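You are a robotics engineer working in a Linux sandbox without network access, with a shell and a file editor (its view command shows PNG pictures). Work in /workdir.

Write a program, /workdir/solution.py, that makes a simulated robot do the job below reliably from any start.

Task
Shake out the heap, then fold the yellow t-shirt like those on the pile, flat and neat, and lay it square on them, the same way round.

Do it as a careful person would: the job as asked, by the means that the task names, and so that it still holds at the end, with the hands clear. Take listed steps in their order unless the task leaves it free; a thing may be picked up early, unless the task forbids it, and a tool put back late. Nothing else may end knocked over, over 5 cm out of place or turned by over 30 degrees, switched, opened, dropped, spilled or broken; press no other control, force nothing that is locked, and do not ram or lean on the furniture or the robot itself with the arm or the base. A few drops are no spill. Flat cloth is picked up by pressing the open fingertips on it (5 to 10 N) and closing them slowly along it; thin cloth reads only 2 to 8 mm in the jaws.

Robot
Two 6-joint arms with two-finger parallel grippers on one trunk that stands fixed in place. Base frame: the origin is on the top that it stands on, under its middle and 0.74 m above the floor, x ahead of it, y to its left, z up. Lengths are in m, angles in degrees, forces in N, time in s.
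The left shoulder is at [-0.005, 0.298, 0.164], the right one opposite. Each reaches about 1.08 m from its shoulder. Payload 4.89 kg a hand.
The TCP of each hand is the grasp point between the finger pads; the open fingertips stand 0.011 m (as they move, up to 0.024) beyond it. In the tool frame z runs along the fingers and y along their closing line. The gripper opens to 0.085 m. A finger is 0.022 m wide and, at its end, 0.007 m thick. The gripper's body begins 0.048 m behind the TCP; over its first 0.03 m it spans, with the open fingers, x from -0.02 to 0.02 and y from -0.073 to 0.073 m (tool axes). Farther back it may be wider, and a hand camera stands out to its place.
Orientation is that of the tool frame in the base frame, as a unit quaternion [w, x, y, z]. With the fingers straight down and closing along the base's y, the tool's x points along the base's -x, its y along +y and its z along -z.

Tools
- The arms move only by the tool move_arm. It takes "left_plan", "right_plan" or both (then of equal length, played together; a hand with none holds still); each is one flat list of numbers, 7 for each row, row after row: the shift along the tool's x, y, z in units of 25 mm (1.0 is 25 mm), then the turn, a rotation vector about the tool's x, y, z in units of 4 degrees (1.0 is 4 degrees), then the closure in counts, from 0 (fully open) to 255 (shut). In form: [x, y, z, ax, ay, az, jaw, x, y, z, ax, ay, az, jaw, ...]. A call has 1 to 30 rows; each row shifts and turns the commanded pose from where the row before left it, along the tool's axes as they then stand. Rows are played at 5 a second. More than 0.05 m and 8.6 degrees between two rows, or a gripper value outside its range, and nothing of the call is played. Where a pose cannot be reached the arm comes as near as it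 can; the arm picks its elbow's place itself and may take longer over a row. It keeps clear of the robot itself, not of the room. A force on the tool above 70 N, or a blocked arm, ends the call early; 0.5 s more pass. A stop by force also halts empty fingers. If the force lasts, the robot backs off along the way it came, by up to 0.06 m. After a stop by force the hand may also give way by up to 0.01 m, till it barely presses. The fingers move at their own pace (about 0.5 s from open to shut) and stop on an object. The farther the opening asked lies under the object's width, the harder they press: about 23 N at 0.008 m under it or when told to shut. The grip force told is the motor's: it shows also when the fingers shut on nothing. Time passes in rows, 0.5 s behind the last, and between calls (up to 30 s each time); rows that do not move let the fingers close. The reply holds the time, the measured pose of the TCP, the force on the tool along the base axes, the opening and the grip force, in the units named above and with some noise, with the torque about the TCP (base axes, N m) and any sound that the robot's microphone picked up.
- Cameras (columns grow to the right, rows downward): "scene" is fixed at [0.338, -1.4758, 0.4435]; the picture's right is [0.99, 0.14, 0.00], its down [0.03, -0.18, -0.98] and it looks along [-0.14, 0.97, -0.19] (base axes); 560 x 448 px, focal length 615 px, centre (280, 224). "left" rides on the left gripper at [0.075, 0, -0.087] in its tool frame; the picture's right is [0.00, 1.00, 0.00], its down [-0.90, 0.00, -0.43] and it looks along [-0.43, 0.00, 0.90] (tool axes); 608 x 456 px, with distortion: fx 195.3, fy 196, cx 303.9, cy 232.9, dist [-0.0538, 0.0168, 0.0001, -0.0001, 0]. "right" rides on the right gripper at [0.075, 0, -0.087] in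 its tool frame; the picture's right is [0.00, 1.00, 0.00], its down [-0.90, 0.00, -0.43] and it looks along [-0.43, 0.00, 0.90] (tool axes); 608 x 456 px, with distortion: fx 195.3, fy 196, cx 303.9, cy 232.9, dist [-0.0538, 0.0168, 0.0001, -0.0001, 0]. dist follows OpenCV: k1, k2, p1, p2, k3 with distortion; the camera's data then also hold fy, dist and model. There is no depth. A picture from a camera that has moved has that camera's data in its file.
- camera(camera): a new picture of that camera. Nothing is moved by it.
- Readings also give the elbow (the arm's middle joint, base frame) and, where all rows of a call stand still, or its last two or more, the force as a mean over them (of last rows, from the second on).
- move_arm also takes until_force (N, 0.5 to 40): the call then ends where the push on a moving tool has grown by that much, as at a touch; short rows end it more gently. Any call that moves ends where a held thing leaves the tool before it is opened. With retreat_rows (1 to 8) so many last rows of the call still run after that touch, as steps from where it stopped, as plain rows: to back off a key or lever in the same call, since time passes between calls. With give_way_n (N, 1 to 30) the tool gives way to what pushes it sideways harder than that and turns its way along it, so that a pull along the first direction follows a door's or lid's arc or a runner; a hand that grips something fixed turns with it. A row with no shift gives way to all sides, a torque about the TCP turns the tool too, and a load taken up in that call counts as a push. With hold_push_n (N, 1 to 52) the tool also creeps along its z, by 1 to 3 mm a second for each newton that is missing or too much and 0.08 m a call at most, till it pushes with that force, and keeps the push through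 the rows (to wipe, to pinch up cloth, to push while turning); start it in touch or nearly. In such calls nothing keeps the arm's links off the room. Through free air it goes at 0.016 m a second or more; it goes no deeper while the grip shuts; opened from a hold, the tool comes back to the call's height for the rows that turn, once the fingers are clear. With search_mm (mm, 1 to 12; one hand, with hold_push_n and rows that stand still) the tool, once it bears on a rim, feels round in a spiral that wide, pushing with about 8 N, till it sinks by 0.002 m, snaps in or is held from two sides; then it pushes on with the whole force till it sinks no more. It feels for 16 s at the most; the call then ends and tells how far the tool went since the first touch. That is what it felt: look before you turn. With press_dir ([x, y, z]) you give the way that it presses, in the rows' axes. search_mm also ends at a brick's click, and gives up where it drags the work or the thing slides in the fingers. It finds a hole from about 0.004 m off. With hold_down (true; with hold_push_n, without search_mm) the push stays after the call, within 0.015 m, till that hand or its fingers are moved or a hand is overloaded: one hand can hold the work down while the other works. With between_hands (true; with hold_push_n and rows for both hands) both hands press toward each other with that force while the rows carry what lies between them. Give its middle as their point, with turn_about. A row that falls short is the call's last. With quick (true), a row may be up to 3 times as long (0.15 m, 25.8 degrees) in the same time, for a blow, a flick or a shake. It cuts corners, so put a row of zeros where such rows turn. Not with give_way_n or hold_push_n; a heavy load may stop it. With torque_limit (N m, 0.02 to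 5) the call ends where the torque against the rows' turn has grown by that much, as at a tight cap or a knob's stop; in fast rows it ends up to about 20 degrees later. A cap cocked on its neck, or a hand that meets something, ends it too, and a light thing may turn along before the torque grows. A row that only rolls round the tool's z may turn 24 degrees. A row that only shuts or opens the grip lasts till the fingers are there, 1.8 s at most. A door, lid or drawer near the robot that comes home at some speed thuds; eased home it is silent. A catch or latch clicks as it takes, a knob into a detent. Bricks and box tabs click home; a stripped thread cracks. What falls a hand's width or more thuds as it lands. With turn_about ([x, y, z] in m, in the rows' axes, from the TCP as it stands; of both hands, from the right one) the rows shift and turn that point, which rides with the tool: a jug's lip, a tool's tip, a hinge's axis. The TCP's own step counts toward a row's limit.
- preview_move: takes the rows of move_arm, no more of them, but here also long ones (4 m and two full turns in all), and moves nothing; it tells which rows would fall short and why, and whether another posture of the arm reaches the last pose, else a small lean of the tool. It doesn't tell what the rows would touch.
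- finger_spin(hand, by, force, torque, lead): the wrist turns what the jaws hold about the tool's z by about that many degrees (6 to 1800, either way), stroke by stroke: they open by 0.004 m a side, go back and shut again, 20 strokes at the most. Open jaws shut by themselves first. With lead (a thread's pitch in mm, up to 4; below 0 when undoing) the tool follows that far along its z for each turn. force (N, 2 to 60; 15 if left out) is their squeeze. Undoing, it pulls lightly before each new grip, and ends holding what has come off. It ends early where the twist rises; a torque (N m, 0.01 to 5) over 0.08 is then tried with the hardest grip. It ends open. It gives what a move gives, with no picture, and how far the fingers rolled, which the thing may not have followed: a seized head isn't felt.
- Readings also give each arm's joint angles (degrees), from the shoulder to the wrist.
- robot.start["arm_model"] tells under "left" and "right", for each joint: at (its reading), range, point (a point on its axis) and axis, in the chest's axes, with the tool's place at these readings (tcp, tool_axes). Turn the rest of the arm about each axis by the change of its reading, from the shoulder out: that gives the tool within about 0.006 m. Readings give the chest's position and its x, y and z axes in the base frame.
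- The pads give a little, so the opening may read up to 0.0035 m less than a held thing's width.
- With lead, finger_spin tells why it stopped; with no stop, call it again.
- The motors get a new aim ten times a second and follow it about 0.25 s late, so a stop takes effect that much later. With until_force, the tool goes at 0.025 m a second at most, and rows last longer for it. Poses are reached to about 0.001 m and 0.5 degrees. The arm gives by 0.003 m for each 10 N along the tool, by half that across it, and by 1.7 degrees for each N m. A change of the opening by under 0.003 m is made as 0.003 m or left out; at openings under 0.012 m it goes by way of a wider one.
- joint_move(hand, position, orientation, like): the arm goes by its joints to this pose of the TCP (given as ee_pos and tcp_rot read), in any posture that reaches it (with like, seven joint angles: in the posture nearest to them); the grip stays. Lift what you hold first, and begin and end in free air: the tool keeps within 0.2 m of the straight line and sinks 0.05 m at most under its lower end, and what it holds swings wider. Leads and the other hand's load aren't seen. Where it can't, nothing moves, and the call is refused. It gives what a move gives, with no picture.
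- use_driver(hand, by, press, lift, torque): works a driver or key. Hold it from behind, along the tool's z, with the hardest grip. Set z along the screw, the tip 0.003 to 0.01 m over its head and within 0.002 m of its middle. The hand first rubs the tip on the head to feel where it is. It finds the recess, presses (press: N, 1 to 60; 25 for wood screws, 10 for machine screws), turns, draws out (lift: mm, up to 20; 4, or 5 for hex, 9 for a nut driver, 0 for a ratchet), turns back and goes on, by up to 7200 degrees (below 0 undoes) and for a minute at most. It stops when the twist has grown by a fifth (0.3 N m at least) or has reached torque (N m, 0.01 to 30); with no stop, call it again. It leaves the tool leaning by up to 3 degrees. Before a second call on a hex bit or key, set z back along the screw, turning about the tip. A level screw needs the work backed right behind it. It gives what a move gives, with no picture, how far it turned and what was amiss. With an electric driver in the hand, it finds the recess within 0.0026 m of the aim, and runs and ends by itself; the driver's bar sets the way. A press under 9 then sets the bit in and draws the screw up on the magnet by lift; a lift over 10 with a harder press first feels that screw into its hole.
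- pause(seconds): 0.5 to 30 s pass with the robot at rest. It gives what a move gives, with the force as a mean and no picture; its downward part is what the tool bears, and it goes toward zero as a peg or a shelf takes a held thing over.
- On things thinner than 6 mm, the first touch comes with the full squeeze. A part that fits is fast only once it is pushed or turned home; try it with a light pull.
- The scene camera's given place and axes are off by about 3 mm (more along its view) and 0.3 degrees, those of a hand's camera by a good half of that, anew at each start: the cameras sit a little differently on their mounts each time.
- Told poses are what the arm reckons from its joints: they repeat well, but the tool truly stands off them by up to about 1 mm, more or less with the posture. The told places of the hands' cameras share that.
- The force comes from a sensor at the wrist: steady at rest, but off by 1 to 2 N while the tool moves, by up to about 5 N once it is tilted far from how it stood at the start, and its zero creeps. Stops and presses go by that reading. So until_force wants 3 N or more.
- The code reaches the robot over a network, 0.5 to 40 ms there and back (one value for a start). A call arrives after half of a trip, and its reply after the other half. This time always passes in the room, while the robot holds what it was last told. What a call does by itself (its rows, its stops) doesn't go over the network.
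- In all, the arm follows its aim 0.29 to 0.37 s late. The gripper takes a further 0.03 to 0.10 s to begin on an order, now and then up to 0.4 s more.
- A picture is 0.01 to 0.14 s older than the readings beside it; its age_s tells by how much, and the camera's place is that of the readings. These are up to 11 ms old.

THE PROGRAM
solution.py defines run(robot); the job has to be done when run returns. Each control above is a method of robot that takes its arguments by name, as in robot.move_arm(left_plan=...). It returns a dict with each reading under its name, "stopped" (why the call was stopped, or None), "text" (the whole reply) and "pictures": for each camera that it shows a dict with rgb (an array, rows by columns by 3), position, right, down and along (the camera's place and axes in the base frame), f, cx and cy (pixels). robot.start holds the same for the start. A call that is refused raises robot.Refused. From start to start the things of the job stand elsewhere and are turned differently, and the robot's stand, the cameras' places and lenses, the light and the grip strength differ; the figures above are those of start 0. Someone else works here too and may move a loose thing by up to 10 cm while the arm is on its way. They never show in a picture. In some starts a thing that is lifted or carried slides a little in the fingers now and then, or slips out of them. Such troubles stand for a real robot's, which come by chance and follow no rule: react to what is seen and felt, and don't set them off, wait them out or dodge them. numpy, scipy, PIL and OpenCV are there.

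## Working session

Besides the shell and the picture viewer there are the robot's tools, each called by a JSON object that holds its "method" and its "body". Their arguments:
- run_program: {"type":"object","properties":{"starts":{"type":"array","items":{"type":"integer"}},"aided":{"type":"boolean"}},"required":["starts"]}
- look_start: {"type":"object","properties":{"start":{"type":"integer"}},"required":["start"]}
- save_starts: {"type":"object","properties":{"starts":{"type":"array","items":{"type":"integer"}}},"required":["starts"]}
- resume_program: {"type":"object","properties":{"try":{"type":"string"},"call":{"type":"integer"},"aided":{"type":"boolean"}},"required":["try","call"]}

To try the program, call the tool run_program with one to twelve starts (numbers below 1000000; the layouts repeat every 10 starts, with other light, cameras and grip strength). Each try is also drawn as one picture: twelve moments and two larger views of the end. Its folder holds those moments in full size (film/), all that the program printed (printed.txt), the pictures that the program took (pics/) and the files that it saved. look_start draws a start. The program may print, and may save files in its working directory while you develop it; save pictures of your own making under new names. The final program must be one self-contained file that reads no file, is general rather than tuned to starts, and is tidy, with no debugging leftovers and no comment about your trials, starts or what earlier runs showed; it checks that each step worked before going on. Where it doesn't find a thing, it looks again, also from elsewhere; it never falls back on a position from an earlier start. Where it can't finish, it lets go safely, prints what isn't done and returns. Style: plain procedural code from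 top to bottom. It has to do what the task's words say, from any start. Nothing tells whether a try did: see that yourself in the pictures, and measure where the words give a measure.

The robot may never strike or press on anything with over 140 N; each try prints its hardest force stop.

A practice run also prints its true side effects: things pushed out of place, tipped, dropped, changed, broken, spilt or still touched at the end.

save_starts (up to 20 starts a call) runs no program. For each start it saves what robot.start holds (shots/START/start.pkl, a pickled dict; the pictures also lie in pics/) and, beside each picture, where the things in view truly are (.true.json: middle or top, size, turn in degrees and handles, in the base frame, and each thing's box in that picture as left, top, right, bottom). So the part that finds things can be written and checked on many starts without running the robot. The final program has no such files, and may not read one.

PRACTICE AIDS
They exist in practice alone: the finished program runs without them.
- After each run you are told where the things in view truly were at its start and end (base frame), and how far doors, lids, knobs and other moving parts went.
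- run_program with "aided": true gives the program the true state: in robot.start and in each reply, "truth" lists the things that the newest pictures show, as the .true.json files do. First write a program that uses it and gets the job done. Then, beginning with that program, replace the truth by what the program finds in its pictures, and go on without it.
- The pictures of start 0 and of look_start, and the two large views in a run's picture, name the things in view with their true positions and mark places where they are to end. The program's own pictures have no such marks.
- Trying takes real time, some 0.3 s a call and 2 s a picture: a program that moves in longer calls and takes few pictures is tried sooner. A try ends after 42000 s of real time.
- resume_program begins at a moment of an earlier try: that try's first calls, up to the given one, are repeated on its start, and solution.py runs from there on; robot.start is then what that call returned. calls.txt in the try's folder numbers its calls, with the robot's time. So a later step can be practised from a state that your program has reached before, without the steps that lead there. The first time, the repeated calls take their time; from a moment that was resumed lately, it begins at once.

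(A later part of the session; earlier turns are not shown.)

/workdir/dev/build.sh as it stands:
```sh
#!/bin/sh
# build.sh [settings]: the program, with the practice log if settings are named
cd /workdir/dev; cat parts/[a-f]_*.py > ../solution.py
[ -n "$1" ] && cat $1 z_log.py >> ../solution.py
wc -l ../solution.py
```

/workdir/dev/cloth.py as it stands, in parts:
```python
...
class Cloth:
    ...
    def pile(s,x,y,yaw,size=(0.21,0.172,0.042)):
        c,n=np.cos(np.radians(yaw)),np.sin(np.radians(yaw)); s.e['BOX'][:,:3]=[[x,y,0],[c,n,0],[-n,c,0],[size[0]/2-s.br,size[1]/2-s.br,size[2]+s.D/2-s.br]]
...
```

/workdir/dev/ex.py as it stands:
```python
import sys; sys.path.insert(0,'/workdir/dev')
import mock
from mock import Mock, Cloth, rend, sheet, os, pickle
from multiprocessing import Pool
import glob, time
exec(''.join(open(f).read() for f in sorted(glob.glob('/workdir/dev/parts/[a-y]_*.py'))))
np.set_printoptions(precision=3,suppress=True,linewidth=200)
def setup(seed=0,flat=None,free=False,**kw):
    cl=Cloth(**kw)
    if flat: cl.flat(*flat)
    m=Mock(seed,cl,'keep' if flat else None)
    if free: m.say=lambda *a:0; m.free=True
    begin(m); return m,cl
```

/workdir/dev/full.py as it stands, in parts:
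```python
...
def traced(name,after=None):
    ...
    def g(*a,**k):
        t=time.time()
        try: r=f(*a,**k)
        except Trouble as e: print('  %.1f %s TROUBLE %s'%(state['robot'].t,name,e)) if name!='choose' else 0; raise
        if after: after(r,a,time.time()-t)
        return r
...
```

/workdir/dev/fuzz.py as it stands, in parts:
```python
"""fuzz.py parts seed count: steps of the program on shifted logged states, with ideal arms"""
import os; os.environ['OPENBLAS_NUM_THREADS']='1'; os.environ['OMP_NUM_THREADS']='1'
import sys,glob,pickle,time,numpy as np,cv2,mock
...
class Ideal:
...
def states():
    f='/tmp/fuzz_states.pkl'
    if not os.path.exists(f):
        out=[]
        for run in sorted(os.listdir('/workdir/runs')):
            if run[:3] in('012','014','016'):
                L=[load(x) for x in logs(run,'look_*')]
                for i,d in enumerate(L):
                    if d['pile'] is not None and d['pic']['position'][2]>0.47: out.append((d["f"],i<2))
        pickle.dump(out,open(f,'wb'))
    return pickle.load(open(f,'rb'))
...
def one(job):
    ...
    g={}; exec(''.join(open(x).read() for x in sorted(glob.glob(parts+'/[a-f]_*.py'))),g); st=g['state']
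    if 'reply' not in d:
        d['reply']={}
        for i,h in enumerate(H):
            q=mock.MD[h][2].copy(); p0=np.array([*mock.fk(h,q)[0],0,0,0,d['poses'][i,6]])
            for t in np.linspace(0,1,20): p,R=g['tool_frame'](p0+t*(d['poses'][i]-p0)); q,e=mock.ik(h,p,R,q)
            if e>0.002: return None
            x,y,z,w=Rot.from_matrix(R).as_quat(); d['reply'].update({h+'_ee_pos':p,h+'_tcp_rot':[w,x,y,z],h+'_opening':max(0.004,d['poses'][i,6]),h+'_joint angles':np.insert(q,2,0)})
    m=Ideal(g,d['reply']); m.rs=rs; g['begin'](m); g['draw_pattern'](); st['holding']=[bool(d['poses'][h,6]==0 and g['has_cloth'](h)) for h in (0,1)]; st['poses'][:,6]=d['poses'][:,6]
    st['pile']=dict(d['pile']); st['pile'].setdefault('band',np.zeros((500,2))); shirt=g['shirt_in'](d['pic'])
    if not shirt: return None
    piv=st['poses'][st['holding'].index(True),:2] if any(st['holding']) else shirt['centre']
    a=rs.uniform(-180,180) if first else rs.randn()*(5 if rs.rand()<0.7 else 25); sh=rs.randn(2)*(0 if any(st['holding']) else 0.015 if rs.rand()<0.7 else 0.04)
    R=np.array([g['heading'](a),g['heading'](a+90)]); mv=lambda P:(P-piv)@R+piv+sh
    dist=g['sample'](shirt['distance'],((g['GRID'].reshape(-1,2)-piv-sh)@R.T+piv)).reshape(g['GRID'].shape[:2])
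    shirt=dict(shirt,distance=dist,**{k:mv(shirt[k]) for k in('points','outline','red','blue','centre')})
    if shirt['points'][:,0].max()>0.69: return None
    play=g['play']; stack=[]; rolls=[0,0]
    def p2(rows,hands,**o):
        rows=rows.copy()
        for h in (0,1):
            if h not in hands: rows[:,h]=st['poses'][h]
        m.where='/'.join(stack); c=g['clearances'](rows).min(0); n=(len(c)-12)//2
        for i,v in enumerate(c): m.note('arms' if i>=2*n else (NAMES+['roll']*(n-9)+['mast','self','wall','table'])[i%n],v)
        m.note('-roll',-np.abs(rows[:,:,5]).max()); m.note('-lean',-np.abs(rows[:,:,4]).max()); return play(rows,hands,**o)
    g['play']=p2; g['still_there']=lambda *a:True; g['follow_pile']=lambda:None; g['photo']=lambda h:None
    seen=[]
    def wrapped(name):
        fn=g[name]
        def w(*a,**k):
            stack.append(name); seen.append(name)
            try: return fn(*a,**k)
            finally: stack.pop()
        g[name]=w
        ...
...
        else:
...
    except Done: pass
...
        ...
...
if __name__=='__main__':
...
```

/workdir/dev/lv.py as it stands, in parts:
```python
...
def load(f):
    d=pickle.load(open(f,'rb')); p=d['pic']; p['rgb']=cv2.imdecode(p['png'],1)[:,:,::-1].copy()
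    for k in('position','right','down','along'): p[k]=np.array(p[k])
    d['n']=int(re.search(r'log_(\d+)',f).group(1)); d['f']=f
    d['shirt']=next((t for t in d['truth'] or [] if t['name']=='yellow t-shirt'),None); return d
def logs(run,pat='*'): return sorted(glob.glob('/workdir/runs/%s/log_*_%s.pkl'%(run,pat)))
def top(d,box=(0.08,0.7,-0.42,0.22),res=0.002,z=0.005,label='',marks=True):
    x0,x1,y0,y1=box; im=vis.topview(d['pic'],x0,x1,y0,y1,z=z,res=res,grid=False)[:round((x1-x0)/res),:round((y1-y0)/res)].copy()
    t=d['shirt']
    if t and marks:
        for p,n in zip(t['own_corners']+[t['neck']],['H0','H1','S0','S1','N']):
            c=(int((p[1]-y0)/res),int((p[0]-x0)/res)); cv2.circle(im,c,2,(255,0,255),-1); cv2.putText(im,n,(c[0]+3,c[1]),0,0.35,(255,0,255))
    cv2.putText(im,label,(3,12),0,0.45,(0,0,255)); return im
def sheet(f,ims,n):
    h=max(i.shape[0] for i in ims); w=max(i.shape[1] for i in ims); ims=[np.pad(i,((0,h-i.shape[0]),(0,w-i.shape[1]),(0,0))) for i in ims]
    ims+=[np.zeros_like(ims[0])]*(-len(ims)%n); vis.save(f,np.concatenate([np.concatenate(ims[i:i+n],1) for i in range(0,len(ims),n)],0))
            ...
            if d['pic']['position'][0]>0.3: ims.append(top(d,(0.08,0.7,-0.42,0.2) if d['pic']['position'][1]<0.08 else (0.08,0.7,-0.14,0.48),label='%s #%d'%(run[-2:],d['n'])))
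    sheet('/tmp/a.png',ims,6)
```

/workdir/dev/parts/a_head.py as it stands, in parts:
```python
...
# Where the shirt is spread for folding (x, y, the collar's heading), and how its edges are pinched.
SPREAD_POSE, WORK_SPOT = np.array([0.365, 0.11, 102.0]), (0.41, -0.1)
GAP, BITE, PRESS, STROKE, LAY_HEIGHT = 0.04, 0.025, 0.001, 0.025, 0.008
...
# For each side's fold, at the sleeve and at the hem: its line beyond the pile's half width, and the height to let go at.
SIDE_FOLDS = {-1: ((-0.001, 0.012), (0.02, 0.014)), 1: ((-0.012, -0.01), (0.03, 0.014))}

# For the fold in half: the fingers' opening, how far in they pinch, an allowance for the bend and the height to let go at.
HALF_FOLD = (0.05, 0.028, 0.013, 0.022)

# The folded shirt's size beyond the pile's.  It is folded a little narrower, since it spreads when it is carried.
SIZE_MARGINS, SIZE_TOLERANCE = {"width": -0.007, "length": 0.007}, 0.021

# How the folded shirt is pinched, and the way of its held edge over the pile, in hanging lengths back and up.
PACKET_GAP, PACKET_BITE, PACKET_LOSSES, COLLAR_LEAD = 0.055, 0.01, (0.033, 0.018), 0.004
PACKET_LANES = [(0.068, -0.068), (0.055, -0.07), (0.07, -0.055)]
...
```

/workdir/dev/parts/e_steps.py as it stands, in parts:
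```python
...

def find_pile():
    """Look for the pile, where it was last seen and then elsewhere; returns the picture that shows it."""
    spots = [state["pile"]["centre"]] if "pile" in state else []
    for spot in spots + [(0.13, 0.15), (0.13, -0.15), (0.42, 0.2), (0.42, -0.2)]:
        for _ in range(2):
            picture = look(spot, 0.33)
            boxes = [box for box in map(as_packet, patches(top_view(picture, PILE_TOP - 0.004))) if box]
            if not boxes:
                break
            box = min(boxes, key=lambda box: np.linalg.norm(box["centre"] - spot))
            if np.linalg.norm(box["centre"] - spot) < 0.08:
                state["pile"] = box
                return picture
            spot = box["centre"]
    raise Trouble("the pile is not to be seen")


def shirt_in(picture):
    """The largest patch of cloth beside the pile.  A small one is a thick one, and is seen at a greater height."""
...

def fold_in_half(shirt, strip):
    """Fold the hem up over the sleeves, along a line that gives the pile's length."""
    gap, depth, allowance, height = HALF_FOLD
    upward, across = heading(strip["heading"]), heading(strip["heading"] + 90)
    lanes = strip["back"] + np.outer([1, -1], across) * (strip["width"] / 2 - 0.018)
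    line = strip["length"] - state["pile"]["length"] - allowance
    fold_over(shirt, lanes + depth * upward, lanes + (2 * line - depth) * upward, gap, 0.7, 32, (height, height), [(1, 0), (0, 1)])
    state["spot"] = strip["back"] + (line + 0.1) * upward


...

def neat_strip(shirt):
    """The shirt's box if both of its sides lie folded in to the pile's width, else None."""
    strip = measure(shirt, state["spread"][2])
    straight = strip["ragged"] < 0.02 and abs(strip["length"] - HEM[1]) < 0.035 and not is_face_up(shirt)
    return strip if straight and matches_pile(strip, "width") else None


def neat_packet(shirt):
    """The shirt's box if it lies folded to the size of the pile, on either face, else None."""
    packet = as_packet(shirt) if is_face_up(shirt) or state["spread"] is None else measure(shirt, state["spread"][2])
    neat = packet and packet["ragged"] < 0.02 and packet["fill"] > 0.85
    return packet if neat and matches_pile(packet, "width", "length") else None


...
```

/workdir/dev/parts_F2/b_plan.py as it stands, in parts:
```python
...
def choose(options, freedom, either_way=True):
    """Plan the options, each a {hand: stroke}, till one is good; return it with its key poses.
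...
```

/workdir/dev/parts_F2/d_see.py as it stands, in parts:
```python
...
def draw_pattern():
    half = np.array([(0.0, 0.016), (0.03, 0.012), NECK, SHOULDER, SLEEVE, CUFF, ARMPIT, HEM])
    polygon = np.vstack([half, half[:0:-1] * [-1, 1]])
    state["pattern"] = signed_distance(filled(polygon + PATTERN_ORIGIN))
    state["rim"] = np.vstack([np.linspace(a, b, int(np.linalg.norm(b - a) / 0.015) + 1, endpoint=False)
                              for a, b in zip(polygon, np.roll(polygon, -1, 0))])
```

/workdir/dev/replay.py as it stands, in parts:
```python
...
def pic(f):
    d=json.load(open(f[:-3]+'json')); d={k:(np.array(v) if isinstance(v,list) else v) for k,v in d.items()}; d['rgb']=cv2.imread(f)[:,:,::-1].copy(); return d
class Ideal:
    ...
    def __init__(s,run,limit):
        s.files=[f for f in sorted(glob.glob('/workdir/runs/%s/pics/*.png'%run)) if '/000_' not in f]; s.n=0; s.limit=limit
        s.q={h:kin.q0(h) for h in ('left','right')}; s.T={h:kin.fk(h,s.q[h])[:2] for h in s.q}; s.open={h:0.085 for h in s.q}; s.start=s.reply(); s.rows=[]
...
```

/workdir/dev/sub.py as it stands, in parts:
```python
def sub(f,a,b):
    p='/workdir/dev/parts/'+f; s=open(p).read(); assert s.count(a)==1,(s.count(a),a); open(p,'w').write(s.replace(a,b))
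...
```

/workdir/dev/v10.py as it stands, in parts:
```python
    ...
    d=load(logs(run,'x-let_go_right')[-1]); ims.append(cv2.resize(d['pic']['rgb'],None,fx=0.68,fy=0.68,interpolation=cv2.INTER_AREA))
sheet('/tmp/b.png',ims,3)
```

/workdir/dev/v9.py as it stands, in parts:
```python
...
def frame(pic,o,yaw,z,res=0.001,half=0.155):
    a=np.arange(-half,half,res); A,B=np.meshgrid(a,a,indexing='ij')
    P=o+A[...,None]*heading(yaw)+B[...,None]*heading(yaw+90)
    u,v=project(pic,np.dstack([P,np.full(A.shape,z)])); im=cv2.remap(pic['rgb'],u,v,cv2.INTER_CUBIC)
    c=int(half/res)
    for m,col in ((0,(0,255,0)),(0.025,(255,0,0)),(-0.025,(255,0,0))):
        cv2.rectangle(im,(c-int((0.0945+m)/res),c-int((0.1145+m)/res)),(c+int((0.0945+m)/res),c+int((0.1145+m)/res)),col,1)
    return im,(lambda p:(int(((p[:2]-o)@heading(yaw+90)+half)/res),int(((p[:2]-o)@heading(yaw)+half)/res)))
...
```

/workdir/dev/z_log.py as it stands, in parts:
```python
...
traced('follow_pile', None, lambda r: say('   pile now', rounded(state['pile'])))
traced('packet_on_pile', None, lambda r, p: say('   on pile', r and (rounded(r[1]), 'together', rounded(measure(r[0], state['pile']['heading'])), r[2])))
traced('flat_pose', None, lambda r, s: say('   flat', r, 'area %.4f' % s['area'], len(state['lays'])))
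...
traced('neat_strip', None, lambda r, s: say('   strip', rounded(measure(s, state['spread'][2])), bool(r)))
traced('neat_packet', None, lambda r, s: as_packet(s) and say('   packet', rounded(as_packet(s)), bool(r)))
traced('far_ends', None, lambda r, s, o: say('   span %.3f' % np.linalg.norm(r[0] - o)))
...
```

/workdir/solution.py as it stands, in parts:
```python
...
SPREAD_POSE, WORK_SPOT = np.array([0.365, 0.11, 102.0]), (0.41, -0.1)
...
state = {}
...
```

```bash
cd /workdir/dev; sed -n 80,120p fuzz.py; cat > t42.py <<'EOF'
"""half fold and stack planned on the strips of batch E/F"""
import os; os.environ['OPENBLAS_NUM_THREADS']='1'
import sys,glob,numpy as np
from replay import Ideal,pic,Done
from multiprocessing import Pool
def one(run):
    g={}; exec(''.join(open(x).read() for x in sorted(glob.glob('parts/[a-f]_*.py'))),g); st=g['state']
    m=Ideal(run,999); g['begin'](m); g['draw_pattern'](); g['find_pile']()
    P=[pic(f) for f in sorted(glob.glob('/workdir/runs/%s/pics/*.png'%run)) if '/000_' not in f]
    L=[p for p in P if p['position'][2]>0.47 and p['position'][0]>0.3]
    st['spread']=g['SPREAD_POSE']; g['photo']=lambda h:None; g['still_there']=lambda *a:True; g['follow_pile']=lambda:None
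    shirt=g['shirt_in'](L[-2]); strip=g['neat_strip'](shirt)
    if not strip: return run,'no strip'
    out=[]; choose=g['choose']
    def c2(o,f,**k):
        r=choose(o,f,**k); keys=r[1]; i=[x is r[0] for x in o].index(True)
        if len(f)>1: out.append('opt %d room %.3f lean %.0f roll %.0f yaw0 %s'%(i,g['clearances'](keys).min(),np.abs(keys[...,4]).max(),np.abs(keys[...,5]).max(),keys[0,:,3].round()))
        return r
    g['choose']=c2
    try:
        g['look'](g['WORK_SPOT']); g['fold_in_half'](shirt,strip); g['look'](st['spot'])
        up=g['heading'](strip['heading']); packet=dict(strip,back=strip['back']+0.2*up,length=0.222)
        g['stack'](shirt,packet,0.0)
    except g['Trouble'] as e: out.append('TROUBLE %s'%e)
    return run,st['pile']['centre'].round(3),round(st['pile']['heading']),round(strip['length'],3),round(strip['width'],3),out
if __name__=='__main__':
    runs=[r for r in sorted(os.listdir('/workdir/runs')) if r[:3] in('017','018') and r not in('017_start84','018_start98')]
    with Pool(4) as p:
        for r in p.imap(one,runs): print(*r)
EOF
python t42.py
```

```text
            finally: stack.pop()
        g[name]=w
    for n in('draw_out','lay_between','lay_by_hem','fold_over','stack','look','travel','pinch','let_go','lift_and_shake','put_down'): wrapped(n)
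    def fs(spot): g['look'](spot); raise Done
    g['find_shirt']=fs; end='ok'
    try:
        if any(st['holding']):
            h=st['holding'].index(True); held=st['poses'][h,:2].copy(); ends=g['far_ends'](shirt,held)
            if np.linalg.norm(ends[0]-held)>g['LONG_SPAN'] or rs.rand()<0.3: g['lay_between'](shirt,(ends[0],held) if h else (held,ends[0]))
            else: g['let_go']([h]); g['draw_out'](shirt,[(1-h,e) for e in ends[:2]]); fs((0.45,-0.15*g['SIDE'][h]))
        else:
            st['spread']=g['spreading_place'](); st['spread']=np.array([*mv(st['spread'][:2]),st['spread'][2]+a]); pk=g['neat_packet'](shirt)
            if pk: g['stack'](shirt,pk,0.0); g['shirt_in']=lambda p:(_ for _ in ()).throw(Done()); g['packet_on_pile'](pk)
            elif not g['fold'](shirt): g['spread'](shirt)
        fs(g['WORK_SPOT'])
    except Done: pass
    except g['Trouble'] as e:
        end='%s [%s]'%(e,m.where)
        try: g['put_down'](); g['look'](g['WORK_SPOT'])
        except g['Trouble'] as e: end+=' THEN %s'%e
    return dict(seed=seed,f=f[14:],first=first,end=end,worst=m.worst,steps=[x for x in seen if x in('draw_out','lay_between','lay_by_hem','fold_over','stack')])
def report(res):
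    import collections
    res=[r for r in res if r]; print(len(res),collections.Counter(tuple(r['steps'][-1:]) for r in res))
    for e,n in collections.Counter((r['end'],tuple(r['steps'][-1:])) for r in res).most_common(): print('  ',n,e,[r['seed'] for r in res if (r['end'],tuple(r['steps'][-1:]))==e][:5])
    for k in sorted({k for r in res for k in r['worst']}):
        v=sorted((r['worst'][k][0],r['seed'],r['worst'][k][1]) for r in res if k in r['worst']); print('%-7s p5 %.3f'%(k,v[len(v)//20][0]),*['| %.3f #%d %s'%x for x in v[:4]])
if __name__=='__main__':
    states(); parts,seed,count=sys.argv[1],int(sys.argv[2]),int(sys.argv[3])
    res=Pool(2).map(one,[(parts,s) for s in range(seed,seed+count)],4); pickle.dump(res,open('/tmp/fuzz_%s_%d.pkl'%(parts,seed),'wb')); report(res)
017_start78 [0.148 0.194] -21 0.43 0.171 ['opt 0 room 0.035 lean 36 roll 13 yaw0 [-170.   10.]', 'opt 1 room 0.032 lean 21 roll 30 yaw0 [-170.   10.]', 'opt 0 room 0.034 lean 19 roll 26 yaw0 [-113.   69.]']
017_start79 [0.12  0.197] 19 0.434 0.187 ['opt 0 room 0.035 lean 35 roll 6 yaw0 [-167.   13.]', 'opt 0 room 0.034 lean 21 roll 17 yaw0 [-167.   13.]', 'opt 0 room 0.035 lean 21 roll 11 yaw0 [-71. 109.]']
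017_start80 [0.153 0.179] -14 0.437 0.169 ['opt 0 room 0.035 lean 36 roll 15 yaw0 [-170.   10.]', 'opt 0 room 0.034 lean 17 roll 23 yaw0 [-171.   10.]', 'opt 0 room 0.035 lean 16 roll 21 yaw0 [-105.   76.]']
017_start81 [0.114 0.189] -2 0.433 0.161 ['opt 0 room 0.034 lean 35 roll 20 yaw0 [-171.    9.]', 'opt 0 room 0.034 lean 24 roll 20 yaw0 [-171.    9.]', 'opt 0 room 0.032 lean 20 roll 20 yaw0 [-93.  88.]']
017_start82 [0.091 0.182] -5 0.436 0.174 ['opt 0 room 0.035 lean 35 roll 10 yaw0 [-167.   13.]', 'opt 0 room 0.034 lean 27 roll 16 yaw0 [-167.   13.]', 'opt 0 room 0.035 lean 27 roll 14 yaw0 [-96.  86.]']
017_start83 [0.131 0.205] -16 0.438 0.169 ['opt 0 room 0.035 lean 35 roll 15 yaw0 [-167.   13.]', 'opt 0 room 0.033 lean 23 roll 37 yaw0 [-168.   12.]', 'opt 0 room 0.032 lean 22 roll 35 yaw0 [-107.   74.]']
017_start85 [0.125 0.176] 10 0.432 0.169 ['opt 0 room 0.035 lean 35 roll 14 yaw0 [-168.   12.]', 'opt 0 room 0.034 lean 20 roll 17 yaw0 [-168.   12.]', 'opt 0 room 0.035 lean 19 roll 14 yaw0 [-80. 100.]']
017_start86 [0.125 0.202] -3 0.435 0.171 ['opt 0 room 0.035 lean 37 roll 14 yaw0 [-172.    8.]', 'opt 0 room 0.034 lean 25 roll 26 yaw0 [-172.    8.]', 'opt 0 room 0.035 lean 24 roll 26 yaw0 [-94.  87.]']
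017_start87 [0.122 0.218] 15 0.437 0.177 ['opt 0 room 0.035 lean 36 roll 10 yaw0 [-170.   10.]', 'opt 0 room 0.034 lean 22 roll 19 yaw0 [-170.   10.]', 'opt 0 room 0.035 lean 23 roll 17 yaw0 [-75. 105.]']
017_start88 [0.146 0.192] -21 0.432 0.164 ['opt 0 room 0.034 lean 35 roll 18 yaw0 [-170.   10.]', 'opt 1 room 0.031 lean 20 roll 27 yaw0 [-170.   10.]', 'opt 0 room 0.028 lean 42 roll 14 yaw0 [-112.   70.]']
017_start89 [0.119 0.2  ] 19 0.434 0.176 ['opt 0 room 0.035 lean 35 roll 9 yaw0 [-168.   12.]', 'opt 0 room 0.034 lean 21 roll 17 yaw0 [-168.   12.]', 'opt 0 room 0.035 lean 21 roll 12 yaw0 [-71. 109.]']
018_start100 [0.156 0.179] -15 0.433 0.161 ['opt 0 room 0.034 lean 34 roll 21 yaw0 [-167.   13.]', 'opt 0 room 0.034 lean 16 roll 23 yaw0 [-167.   13.]', 'opt 0 room 0.035 lean 16 roll 21 yaw0 [-105.   76.]']
018_start84 [0.1   0.179] 14 0.432 0.16 ['opt 0 room 0.034 lean 35 roll 20 yaw0 [-169.   11.]', 'opt 0 room 0.034 lean 19 roll 16 yaw0 [-169.   11.]', 'opt 0 room 0.034 lean 19 roll 10 yaw0 [-76. 104.]']
018_start90 [0.156 0.177] -14 0.432 0.168 ['opt 0 room 0.035 lean 35 roll 15 yaw0 [-168.   12.]', 'opt 0 room 0.034 lean 16 roll 22 yaw0 [-168.   12.]', 'opt 0 room 0.035 lean 16 roll 21 yaw0 [-105.   77.]']
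018_start91 [0.112 0.187] -2 0.438 0.17 ['opt 0 room 0.035 lean 36 roll 14 yaw0 [-170.   10.]', 'opt 0 room 0.034 lean 24 roll 19 yaw0 [-171.    9.]', 'opt 0 room 0.035 lean 23 roll 18 yaw0 [-93.  89.]']
018_start92 [0.091 0.183] -4 0.431 0.166 ['opt 0 room 0.034 lean 34 roll 17 yaw0 [-167.   13.]', 'opt 0 room 0.034 lean 27 roll 16 yaw0 [-167.   13.]', 'opt 0 room 0.035 lean 28 roll 14 yaw0 [-96.  85.]']
018_start93 [0.131 0.207] -16 0.436 0.175 ['opt 0 room 0.035 lean 36 roll 10 yaw0 [-168.   12.]', 'opt 0 room 0.034 lean 22 roll 37 yaw0 [-168.   12.]', 'opt 0 room 0.031 lean 28 roll 43 yaw0 [-106.   75.]']
018_start94 [0.098 0.179] 14 0.434 0.171 ['opt 0 room 0.035 lean 35 roll 13 yaw0 [-169.   11.]', 'opt 0 room 0.034 lean 19 roll 16 yaw0 [-170.   10.]', 'opt 0 room 0.034 lean 19 roll 10 yaw0 [-76. 104.]']
018_start95 [0.124 0.176] 10 0.434 0.168 ['opt 0 room 0.035 lean 34 roll 15 yaw0 [-167.   13.]', 'opt 0 room 0.034 lean 20 roll 17 yaw0 [-167.   13.]', 'opt 0 room 0.035 lean 19 roll 13 yaw0 [-80. 100.]']
018_start96 [0.128 0.203] -3 0.438 0.182 ['opt 0 room 0.035 lean 35 roll 7 yaw0 [-168.   12.]', 'opt 0 room 0.034 lean 25 roll 27 yaw0 [-168.   12.]', 'opt 0 room 0.035 lean 24 roll 26 yaw0 [-93.  87.]']
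018_start97 [0.123 0.219] 16 0.435 0.171 ['opt 0 room 0.035 lean 36 roll 13 yaw0 [-170.   10.]', 'opt 0 room 0.034 lean 22 roll 19 yaw0 [-171.    9.]', 'opt 0 room 0.035 lean 23 roll 17 yaw0 [-75. 106.]']
018_start99 [0.119 0.197] 19 0.434 0.169 ['opt 0 room 0.035 lean 36 roll 15 yaw0 [-170.   10.]', 'opt 0 room 0.034 lean 21 roll 17 yaw0 [-170.   10.]', 'opt 0 room 0.035 lean 21 roll 11 yaw0 [-71. 109.]']
```

```bash
cd /workdir/dev; cat > z_r.py <<'EOF'


# ================================================================ practice settings (not part of the program)
SPREAD_HOURS, FOLD_HOURS = -1, 4.6
def variant(number): return {}
first_begin = begin
def begin(robot): first_begin(robot); state.update(spread=SPREAD_POSE.copy())
EOF
./build.sh z_r.py; python -c "
g={}; exec(open('/workdir/solution.py').read(),g); print('ok')"
```

```text
1272 ../solution.py
ok
```

{"method": "resume_program", "body": {"try": "018_start96", "call": 59, "aided": true}}

```text
start 96: the program crashed; ended at 201 s after 45 calls; force stops 0; side effects: none; picture: runs/019_start96/film.png
truly, at the start (base frame, m): yellow t-shirt middle [0.137, -0.201, 0.03], its own corners (two of the hem, then the upper outer ends) [[0.145, -0.272, 0.002], [0.139, -0.217, 0.001], [0.239, -0.165, 0.001], [0.062, -0.261, 0.001]], the middle of its top edge [0.164, -0.115, 0.004], 20% lying open
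truly, at the end (base frame, m): yellow t-shirt middle [0.112, 0.206, 0.057], its own corners (two of the hem, then the upper outer ends) [[0.199, 0.26, 0.051], [0.174, 0.165, 0.044], [0.13, 0.242, 0.068], [0.161, 0.147, 0.051]], the middle of its top edge [0.234, 0.189, 0.042], 29% lying open; folded yellow t-shirt middle [0.123, 0.204, 0.031], turned -93.0 degrees; folded yellow t-shirt middle [0.121, 0.205, 0.01], turned -96.0 degrees
{}
Traceback (most recent call last):
  File "solution.py", line 1270, in run
    try: job(logged)
         ~~~^^^^^^^^
  File "solution.py", line 1190, in run
    going = one_round()
  File "solution.py", line 1152, in one_round
    stacked = state["stacked"] and packet_on_pile()
                                   ~~~~~~~~~~~~~~^^
  File "solution.py", line 1244, in g
    if after: after(r, *a)
              ~~~~~^^^^^^^
TypeError: <lambda>() missing 1 required positional argument: 'p'
```

```bash
cd /workdir/dev; ./build.sh; ls ../runs | tail -3
```

```text
1201 ../solution.py
018_start98
018_start99
019_start96
```

```bash
cd /workdir/dev; sed -i "s/traced('packet_on_pile', None, lambda r, p:/traced('packet_on_pile', None, lambda r:/" z_log.py; sed -i "s/traced('neat_packet', None, lambda r, s: as_packet(s) and say('   packet', rounded(as_packet(s)), bool(r)))/traced('neat_packet', None, lambda r, s: r and say('   packet', rounded(r)))/" z_log.py; grep -v truth ../runs/019_start96/trace.txt | cut -c1-260; ls ../runs/019_start96 | grep log_ | tr '\n' ' '
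cat > v14.py <<'EOF'
"""v14.py run...: strip, packet, packet on the pile, and the scene pictures between"""
from lv import *
from v9 import frame
rows=[];sc=[]
for run in sys.argv[1:]:
    L=[load(f) for f in logs(run,'look_*')]; L=[d for d in L if d['pic']['position'][2]>0.47]
    for d in L[-2:]: rows.append(top(d,(0.24,0.55,-0.34,0.14) if d is L[-2] else (0.24,0.55,-0.15,0.16),res=0.001 if d is L[-1] else 0.00155,z=0.012,label=run))
    for f in logs(run,'packet_on_pile_*')[:1]:
        d=load(f); pile=[t for t in d['truth'] if t['name'].startswith('folded') and t['centre'][2]>0.02] or [t for x in L for t in x['truth'] if t['name'].startswith('folded') and t['centre'][2]>0.02]
        im,px=frame(d['pic'],np.array(pile[0]['centre'][:2]),pile[0]['yaw']+90,0.05)
        for p in d['shirt']['corners']+[d['shirt']['neck']]+d['shirt']['own_corners']: cv2.circle(im,px(np.array(p)),2,(255,0,255),-1)
        rows.append(im)
    for f in logs(run,'x-*_scene'):
        d=load(f); im=cv2.resize(d['pic']['rgb'][130:330,130:400],None,fx=1.2,fy=1.2); cv2.putText(im,f.split('log_')[1][:16],(3,12),0,0.45,(0,0,255)); sc.append(im)
sheet('/tmp/a.png',rows,3); sheet('/tmp/b.png',sc,4)
EOF
python v14.py 019_start96
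```

```text
 150.2  1847 #2      pile {'heading': -2.472, 'back': [0.021, 0.208], 'length': 0.214, 'width': 0.178, 'centre': [0.128, 0.203], 'ragged': 0.001, 'fill': 0.951}
 152.3  1853 #4      strip {'heading': 102.125, 'back': [0.449, -0.323], 'length': 0.438, 'width': 0.182, 'centre': [0.403, -0.109], 'ragged': 0.004, 'fill': 0.972} True
 152.3  1853 #4      flat None area 0.0776 0
 152.3  1853 #4   >> fold_over [[0.372, -0.311], [0.515, -0.28]] [[0.295, 0.047], [0.438, 0.077]] 32.0
 157.9  1874 #7       take/pinch 4 | l [0.5201, -0.3049, 0.0244] F [-0.4, 0.5, 7.9] 0.0508 | r [0.3767, -0.3349, 0.0233] F [-2.6, 0.8, 10.4] 0.0512
 164.0  1994 #9       take/pinch 3 | l [0.5207, -0.3048, 0.0278] F [0.7, 0.6, 7.5] 0.0033 | r [0.3771, -0.3354, 0.027] F [-1.0, -0.1, 9.5] 0.0036
 168.8  2081 #11      fold_over 21 | l [0.4332, 0.0912, 0.0433] F [-1.1, -1.1, -0.2] 0.0033 | r [0.2916, 0.0576, 0.0423] F [0.3, -0.4, -0.3] 0.0033
 171.0  2111 #15      fold_over/let_go 5 | l [0.4267, 0.1216, 0.1024] F [-1.5, -1.1, -0.5] 0.0191 | r [0.2841, 0.0846, 0.1044] F [0.2, 0.0, -0.7] 0.0191
 176.4  2124 #22     pile {'heading': -2.49, 'back': [0.02, 0.208], 'length': 0.214, 'width': 0.178, 'centre': [0.127, 0.203], 'ragged': 0.002, 'fill': 0.951}
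 176.4  2124 #22  >> stack
 182.5  2139 #25      take/pinch 3 | l [0.473, -0.1018, 0.0545] F [0.5, -0.1, 0.1] 0.0551 | r [0.3381, -0.1296, 0.0541] F [0.0, -0.1, 0.6] 0.0551
 184.6  2171 #27      take/pinch 1 | l [0.4739, -0.1022, 0.0288] F [-0.4, 0.0, 3.0] 0.0554 | r [0.3389, -0.1295, 0.0278] F [-0.6, -0.3, 4.3] 0.0554 stopped in row 1 (left hand): the force on the tool changed by as much as was asked; the commanded pose now lies
 186.9  2218 #29      take/pinch 6 | l [0.4738, -0.1018, 0.0323] F [-0.1, -0.2, 6.0] 0.0069 | r [0.339, -0.1296, 0.0317] F [-0.5, 0.9, 7.2] 0.0083
 191.8  2304 #31      stack 21 | l [0.2695, 0.2646, 0.2856] F [-0.2, -1.4, 0.3] 0.0059 | r [0.2659, 0.1245, 0.2856] F [-0.1, -0.2, 0.5] 0.0069
 191.8  2310 #35     pile now {'heading': -2.49, 'back': [0.02, 0.208], 'length': 0.214, 'width': 0.178, 'centre': [0.127, 0.203], 'ragged': 0.002, 'fill': 0.951}
 196.3  2379 #36      stack 18 | l [0.0294, 0.2668, 0.081] F [1.3, -2.1, 2.0] 0.0059 | r [0.0339, 0.1316, 0.083] F [-0.2, 0.6, 1.2] 0.0073
 198.5  2420 #40      stack/let_go 6 | l [0.0173, 0.2507, 0.1658] F [1.0, -0.4, 0.2] 0.0221 | r [0.0382, 0.1187, 0.1702] F [-1.3, 0.2, -0.3] 0.0231
log_002_look_left.pkl log_004_look_left.pkl log_006_still_there_left.pkl log_008_x-pinch_right.pkl log_010_x-pinch_right.pkl log_012_x-fold_over_scene.pkl log_013_x-fold_over_left.pkl log_014_x-fold_over_right.pkl log_016_x-let_go_scene.pkl log_017_x-let_go_left.pkl log_018_x-let_go_right.pkl log_020_look_left.pkl log_022_look_left.pkl log_024_still_there_left.pkl log_026_x-pinch_right.pkl log_028_x-pinch_right.pkl log_030_x-pinch_right.pkl log_032_x-stack_scene.pkl log_033_x-stack_left.pkl log_034_x-stack_right.pkl log_035_follow_pile_right.pkl log_037_x-stack_scene.pkl log_038_x-stack_left.pkl log_039_x-stack_right.pkl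 log_041_x-let_go_scene.pkl log_042_x-let_go_left.pkl log_043_x-let_go_right.pkl log_045_packet_on_pile_right.pkl 
```

View /tmp/a.png

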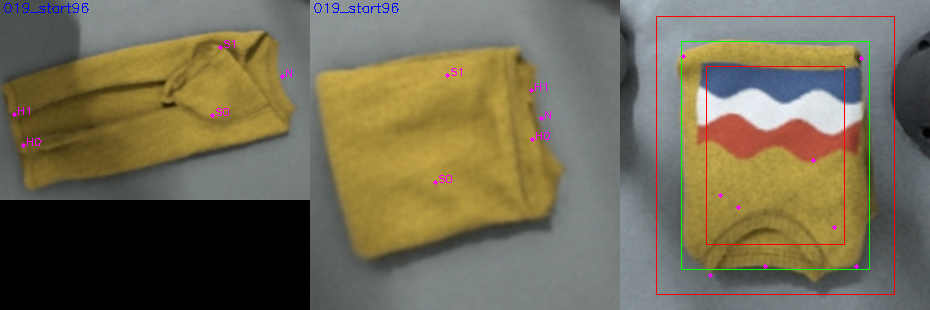

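View /tmp/b.png

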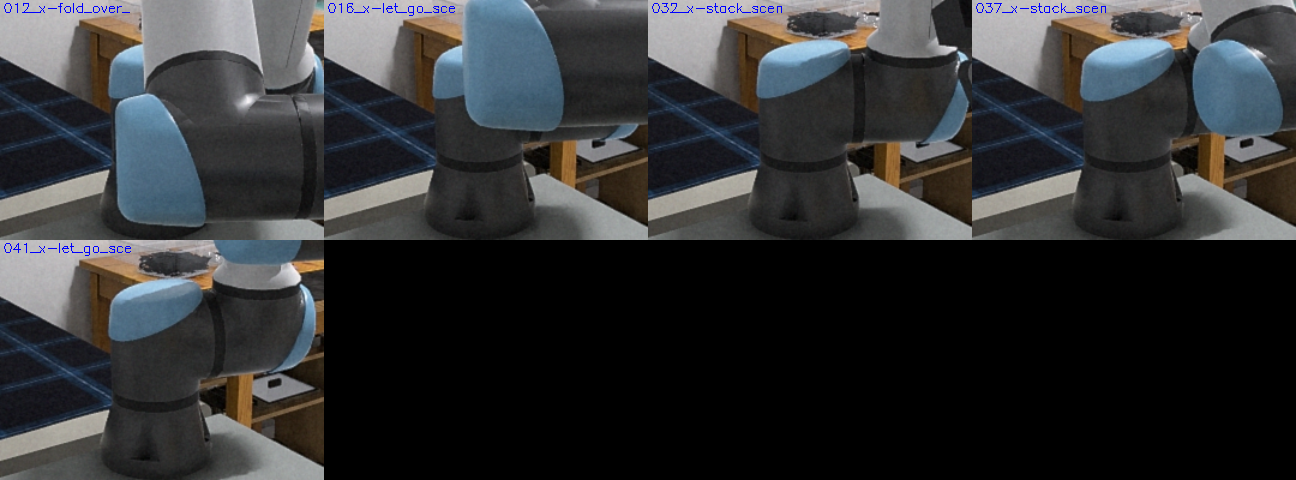

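```bash
cd /workdir/dev; cat > t43.py <<'EOF'
"""edges of the strips against the shirt's own axis (hem middle is unknown, so the flat pose is used)"""
import os,sys,glob,numpy as np
from replay import pic,Ideal
from multiprocessing import Pool
np.set_printoptions(precision=0,suppress=True,linewidth=220)
def one(run):
    g={}; exec(''.join(open(x).read() for x in sorted(glob.glob('parts/[a-f]_*.py'))),g); st=g['state']; H=g['heading']
    m=Ideal(run,999); g['begin'](m); g['draw_pattern'](); g['find_pile']()
    P=[pic(f) for f in sorted(glob.glob('/workdir/runs/%s/pics/*.png'%run)) if '/000_' not in f]
    L=[p for p in P if p['position'][2]>0.47 and p['position'][0]>0.3]
    flat,one,strip=[g['shirt_in'](p) for p in L[-4:-1]]
    pose=g['fit_body'](g['refine'](g['SPREAD_POSE'],flat)[0],flat)[0]; st['spread']=pose
    pose1=g['one_side_folded'](one)
    def uv(s,pose): q=s['outline']-pose[:2]; return q@H(pose[2]-90),-q@H(pose[2])
    def neck(s,pose):
        u,v=uv(s,pose); a=[np.where((k*u>0.02)&(k*u<0.075),v,9) for k in(-1,1)]; 
        return np.array([np.mean(u[x<x.min()+0.003]) for x in a]),np.array([x.min() for x in a])
    u,v=uv(strip,pose1); E=np.array([[f(u[np.abs(v-d)<0.012]) for d in(0.06,0.13,0.21,0.3,0.39)] for f in(np.min,np.max)])
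    b=g['measure'](strip,pose1[2]); n=neck(strip,pose1)[0].mean()
    return run,E,neck(flat,pose)[0].mean(),n,b['heading']-pose1[2],st['pile']['width']
if __name__=='__main__':
  for batch in sys.argv[1:]:
    runs=[r for r in sorted(os.listdir('/workdir/runs')) if r[:3]==batch and r not in('017_start84','018_start98')]
    R=Pool(2).map(one,runs)
    for run,E,n0,n,a,w in R: print(run,E[0]*1000,E[1]*1000,'mid',E.mean(0)*1000,'neck %.0f %.0f'%(n0*1000,n*1000),'turn %.1f'%a)
    E=np.array([r[1] for r in R])*1000; print('mean',E.mean(0)[0],E.mean(0)[1],'mid',E.mean((0,1)),'sd',E.mean(1).std(0),'width',(E[:,1]-E[:,0]).mean(0),(E[:,1]-E[:,0]).std(0),'neck %.1f'%(1000*np.mean([r[3] for r in R])))
EOF
python t43.py 017 018; grep SIDE_FOLDS parts_E/a_head.py
```

```text
017_start78 [-74. -77. -78. -78. -75.] [92. 92. 91. 94. 96.] mid [ 9.  7.  7.  8. 10.] neck 7 10 turn 0.4
017_start79 [-94. -96. -97. -94. -85.] [89. 90. 88. 92. 95.] mid [-3. -3. -4. -1.  5.] neck -3 -5 turn 1.1
017_start80 [-78. -78. -79. -77. -75.] [90. 88. 89. 91. 94.] mid [ 6.  5.  5.  7. 10.] neck -5 -3 turn 0.5
017_start81 [-62. -65. -69. -70. -71.] [89. 87. 91. 91. 92.] mid [13. 11. 11. 11. 10.] neck 9 19 turn -0.6
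017_start82 [-74. -75. -80. -79. -82.] [92. 91. 91. 94. 91.] mid [9. 8. 6. 7. 4.] neck -4 2 turn -0.5
017_start83 [-75. -81. -80. -79. -76.] [87. 87. 89. 88. 91.] mid [6. 3. 4. 4. 8.] neck 1 2 turn 0.6
017_start85 [-77. -78. -79. -76. -75.] [90. 90. 89. 91. 94.] mid [7. 6. 5. 8. 9.] neck -6 -10 turn 0.6
017_start86 [-69. -70. -75. -76. -77.] [101.  98.  95.  97.  92.] mid [16. 14. 10. 10.  8.] neck -4 0 turn -1.4
017_start87 [-83. -83. -83. -83. -78.] [94. 94. 93. 94. 95.] mid [6. 5. 5. 6. 8.] neck -3 -5 turn 0.2
017_start88 [-78. -78. -80. -83. -83.] [82. 81. 83. 84. 85.] mid [2. 2. 2. 1. 1.] neck -9 -4 turn -0.1
017_start89 [-84. -81. -80. -76. -70.] [94. 94. 95. 99. 99.] mid [ 5.  6.  8. 11. 15.] neck -1 -14 turn 1.5
mean [-77. -78. -80. -79. -77.] [91. 90. 90. 92. 93.] mid [7. 6. 5. 7. 8.] sd [5. 4. 4. 4. 3.] width [168. 168. 170. 171. 170.] [9. 8. 6. 6. 4.] neck -0.8
018_start100 [-65. -69. -72. -73. -70.] [88. 87. 87. 90. 89.] mid [11.  9.  8.  8.  9.] neck -6 -4 turn -0.3
018_start84 [-67. -71. -76. -84. -92.] [81. 80. 80. 81. 83.] mid [ 7.  4.  2. -1. -5.] neck -19 -4 turn -1.9
018_start90 [-74. -77. -79. -84. -78.] [89. 87. 88. 90. 91.] mid [8. 5. 4. 3. 6.] neck -3 2 turn -0.4
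018_start91 [-89. -88. -87. -86. -84.] [81. 80. 81. 85. 86.] mid [-4. -4. -3. -0.  1.] neck -0 -6 turn 0.9
018_start92 [-85. -86. -85. -81. -80.] [79. 79. 82. 82. 83.] mid [-3. -3. -1.  0.  2.] neck 0 2 turn 1.1
018_start93 [-80. -80. -84. -83. -79.] [92. 92. 92. 93. 93.] mid [6. 6. 4. 5. 7.] neck 4 11 turn -0.1
018_start94 [-84. -86. -87. -92. -90.] [79. 80. 81. 84. 86.] mid [-2. -3. -3. -4. -2.] neck -10 0 turn -0.1
018_start95 [-83. -83. -81. -84. -72.] [82. 83. 83. 85. 85.] mid [-1. -0.  1.  1.  6.] neck -12 -14 turn 0.9
018_start96 [-86. -92. -94. -93. -86.] [90. 90. 93. 95. 89.] mid [ 2. -1. -0.  1.  2.] neck -1 1 turn 0.0
018_start97 [-77. -80. -81. -82. -80.] [84. 84. 87. 90. 92.] mid [4. 2. 3. 4. 6.] neck 1 2 turn 0.6
018_start99 [-77. -78. -80. -81. -80.] [88. 88. 88. 91. 89.] mid [6. 5. 4. 5. 5.] neck -5 9 turn -0.2
mean [-79. -81. -82. -84. -81.] [85. 85. 86. 88. 88.] mid [3. 2. 2. 2. 3.] sd [5. 4. 3. 3. 4.] width [164. 165. 168. 172. 169.] [8. 7. 8. 7. 6.] neck -0.1
SIDE_FOLDS = {-1: ((-0.008, 0.007), (0.02, 0.014)), 1: ((-0.006, -0.004), (0.03, 0.014))}
```

```bash
cd /workdir/dev; cat > v15.py <<'EOF'
"""v15.py run...: the pile before, and the packet on it, large"""
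from lv import *
from v9 import frame
rows=[]
for run in sys.argv[1:]:
    L=[load(f) for f in logs(run,'look_*')]
    pile=[t for x in L for t in x['truth'] if t['name'].startswith('folded') and t['centre'][2]>0.02][-1]
    if not rows: rows.append(frame(L[-1]['pic'],np.array(pile['centre'][:2]),pile['yaw']+90,0.036,res=0.0007)[0])
    for f in logs(run,'packet_on_pile_*')[:1]:
        d=load(f); im,px=frame(d['pic'],np.array(pile['centre'][:2]),pile['yaw']+90,0.055,res=0.0007); print(d['shirt'])
        for p in d['shirt']['corners']+[d['shirt']['neck']]+d['shirt']['own_corners']: cv2.circle(im,px(np.array(p)),2,(255,0,255),-1)
        cv2.putText(im,run,(3,12),0,0.45,(0,0,255)); rows.append(im)
sheet('/tmp/a.png',rows,3)
EOF
python v15.py 019_start96
python - <<'EOF'
import sys; sys.path.insert(0,'/workdir/dev')
from lv import *
ims=[load(f)['pic']['rgb'] for f in sorted(glob.glob('/workdir/runs/019_start96/log_*')) if any(k in f for k in('013_','014_','033_','034_','038_','039_'))]
sheet('/tmp/b.png',ims,2)
EOF
```

```text
{'name': 'yellow t-shirt', 'centre': [0.112, 0.206, 0.057], 'corners': [[0.02, 0.118, 0.064], [0.24, 0.133, 0.039], [0.239, 0.28, 0.046], [0.031, 0.295, 0.062]], 'top_z': 0.079, 'own_corners': [[0.199, 0.26, 0.051], [0.174, 0.165, 0.044], [0.13, 0.242, 0.068], [0.161, 0.147, 0.051]], 'lies_open': 0.29, 'neck': [0.234, 0.189, 0.042]}
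```

View /tmp/a.png

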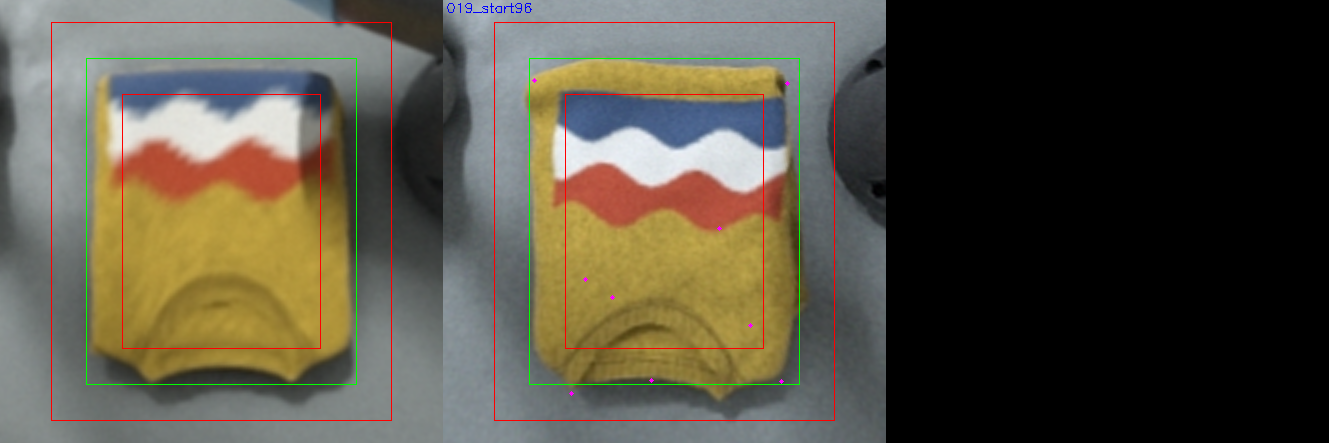

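View /tmp/b.png

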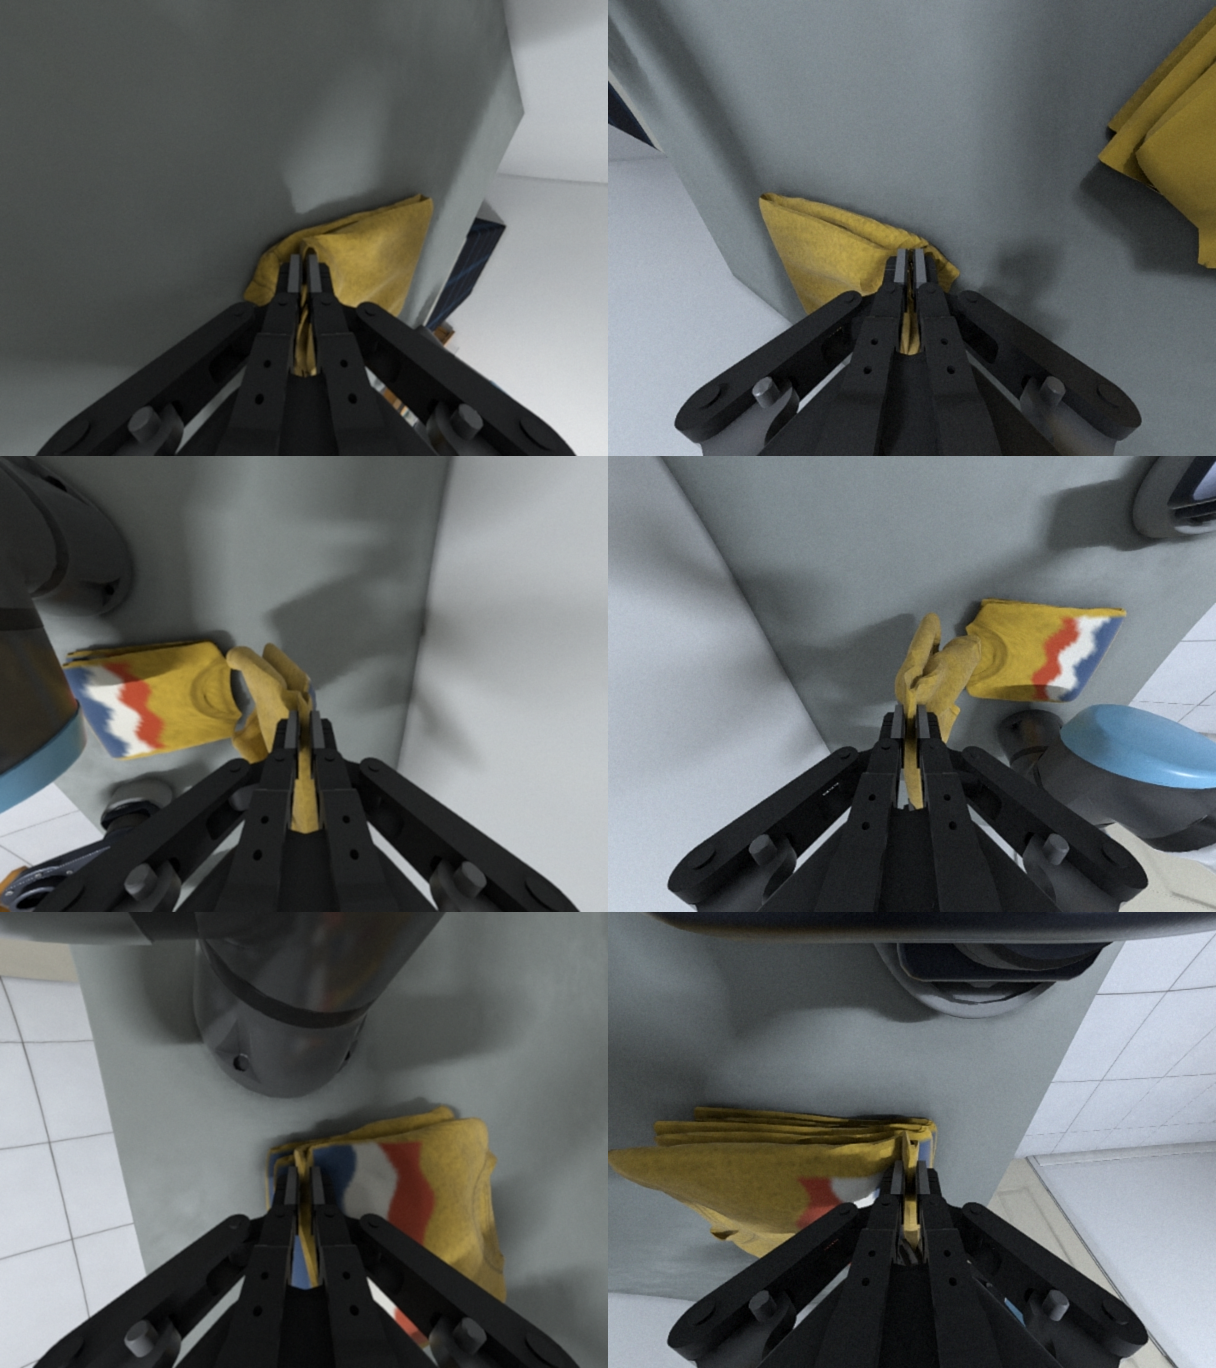

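```bash
cd /workdir/dev; python - <<'EOF'
from lv import *
import ex
ex.draw_pattern()
d=load(logs('019_start96','look_*')[2]); ex.state['pile']=d['pile']; ex.state['spread']=ex.SPREAD_POSE
s=ex.shirt_in(d['pic']); print(ex.neat_packet(s),s['area'],d['shirt'])
from sub import *
sub('a_head.py','HALF_FOLD = (0.05, 0.028, 0.013, 0.022)','HALF_FOLD = (0.05, 0.028, 0.003, 0.022)')
sub('a_head.py','(0.033, 0.018), 0.004','(0.033, 0.014), 0.004')
sub('a_head.py','{-1: ((-0.001, 0.012), (0.02, 0.014)), 1: ((-0.012, -0.01), (0.03, 0.014))}','{-1: ((0.007, 0.017), (0.02, 0.014)), 1: ((-0.009, -0.01), (0.03, 0.014))}')
sub('a_head.py','{"width": -0.007, "length": 0.007}','{"width": 0.0, "length": 0.0}')
EOF
./build.sh z_r.py
```

```text
{'heading': np.float64(101.64980002641425), 'back': array([ 0.408, -0.126]), 'length': np.float64(0.2176022772138564), 'width': np.float64(0.18219718738577617), 'centre': array([ 0.386, -0.019]), 'ragged': np.float64(0.004182139802441823), 'fill': np.float64(0.9540307006807627)} 0.037823999999999997 {'name': 'yellow t-shirt', 'centre': [0.384, -0.027, 0.013], 'corners': [[0.312, -0.137, 0.016], [0.494, -0.098, 0.007], [0.437, 0.1, 0.004], [0.287, 0.061, 0.013]], 'top_z': 0.039, 'own_corners': [[0.379, 0.073, 0.005], [0.33, 0.072, 0.006], [0.422, -0.025, 0.006], [0.315, -0.012, 0.016]], 'lies_open': 0.27, 'neck': [0.359, 0.082, 0.004]}
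1272 ../solution.py
```

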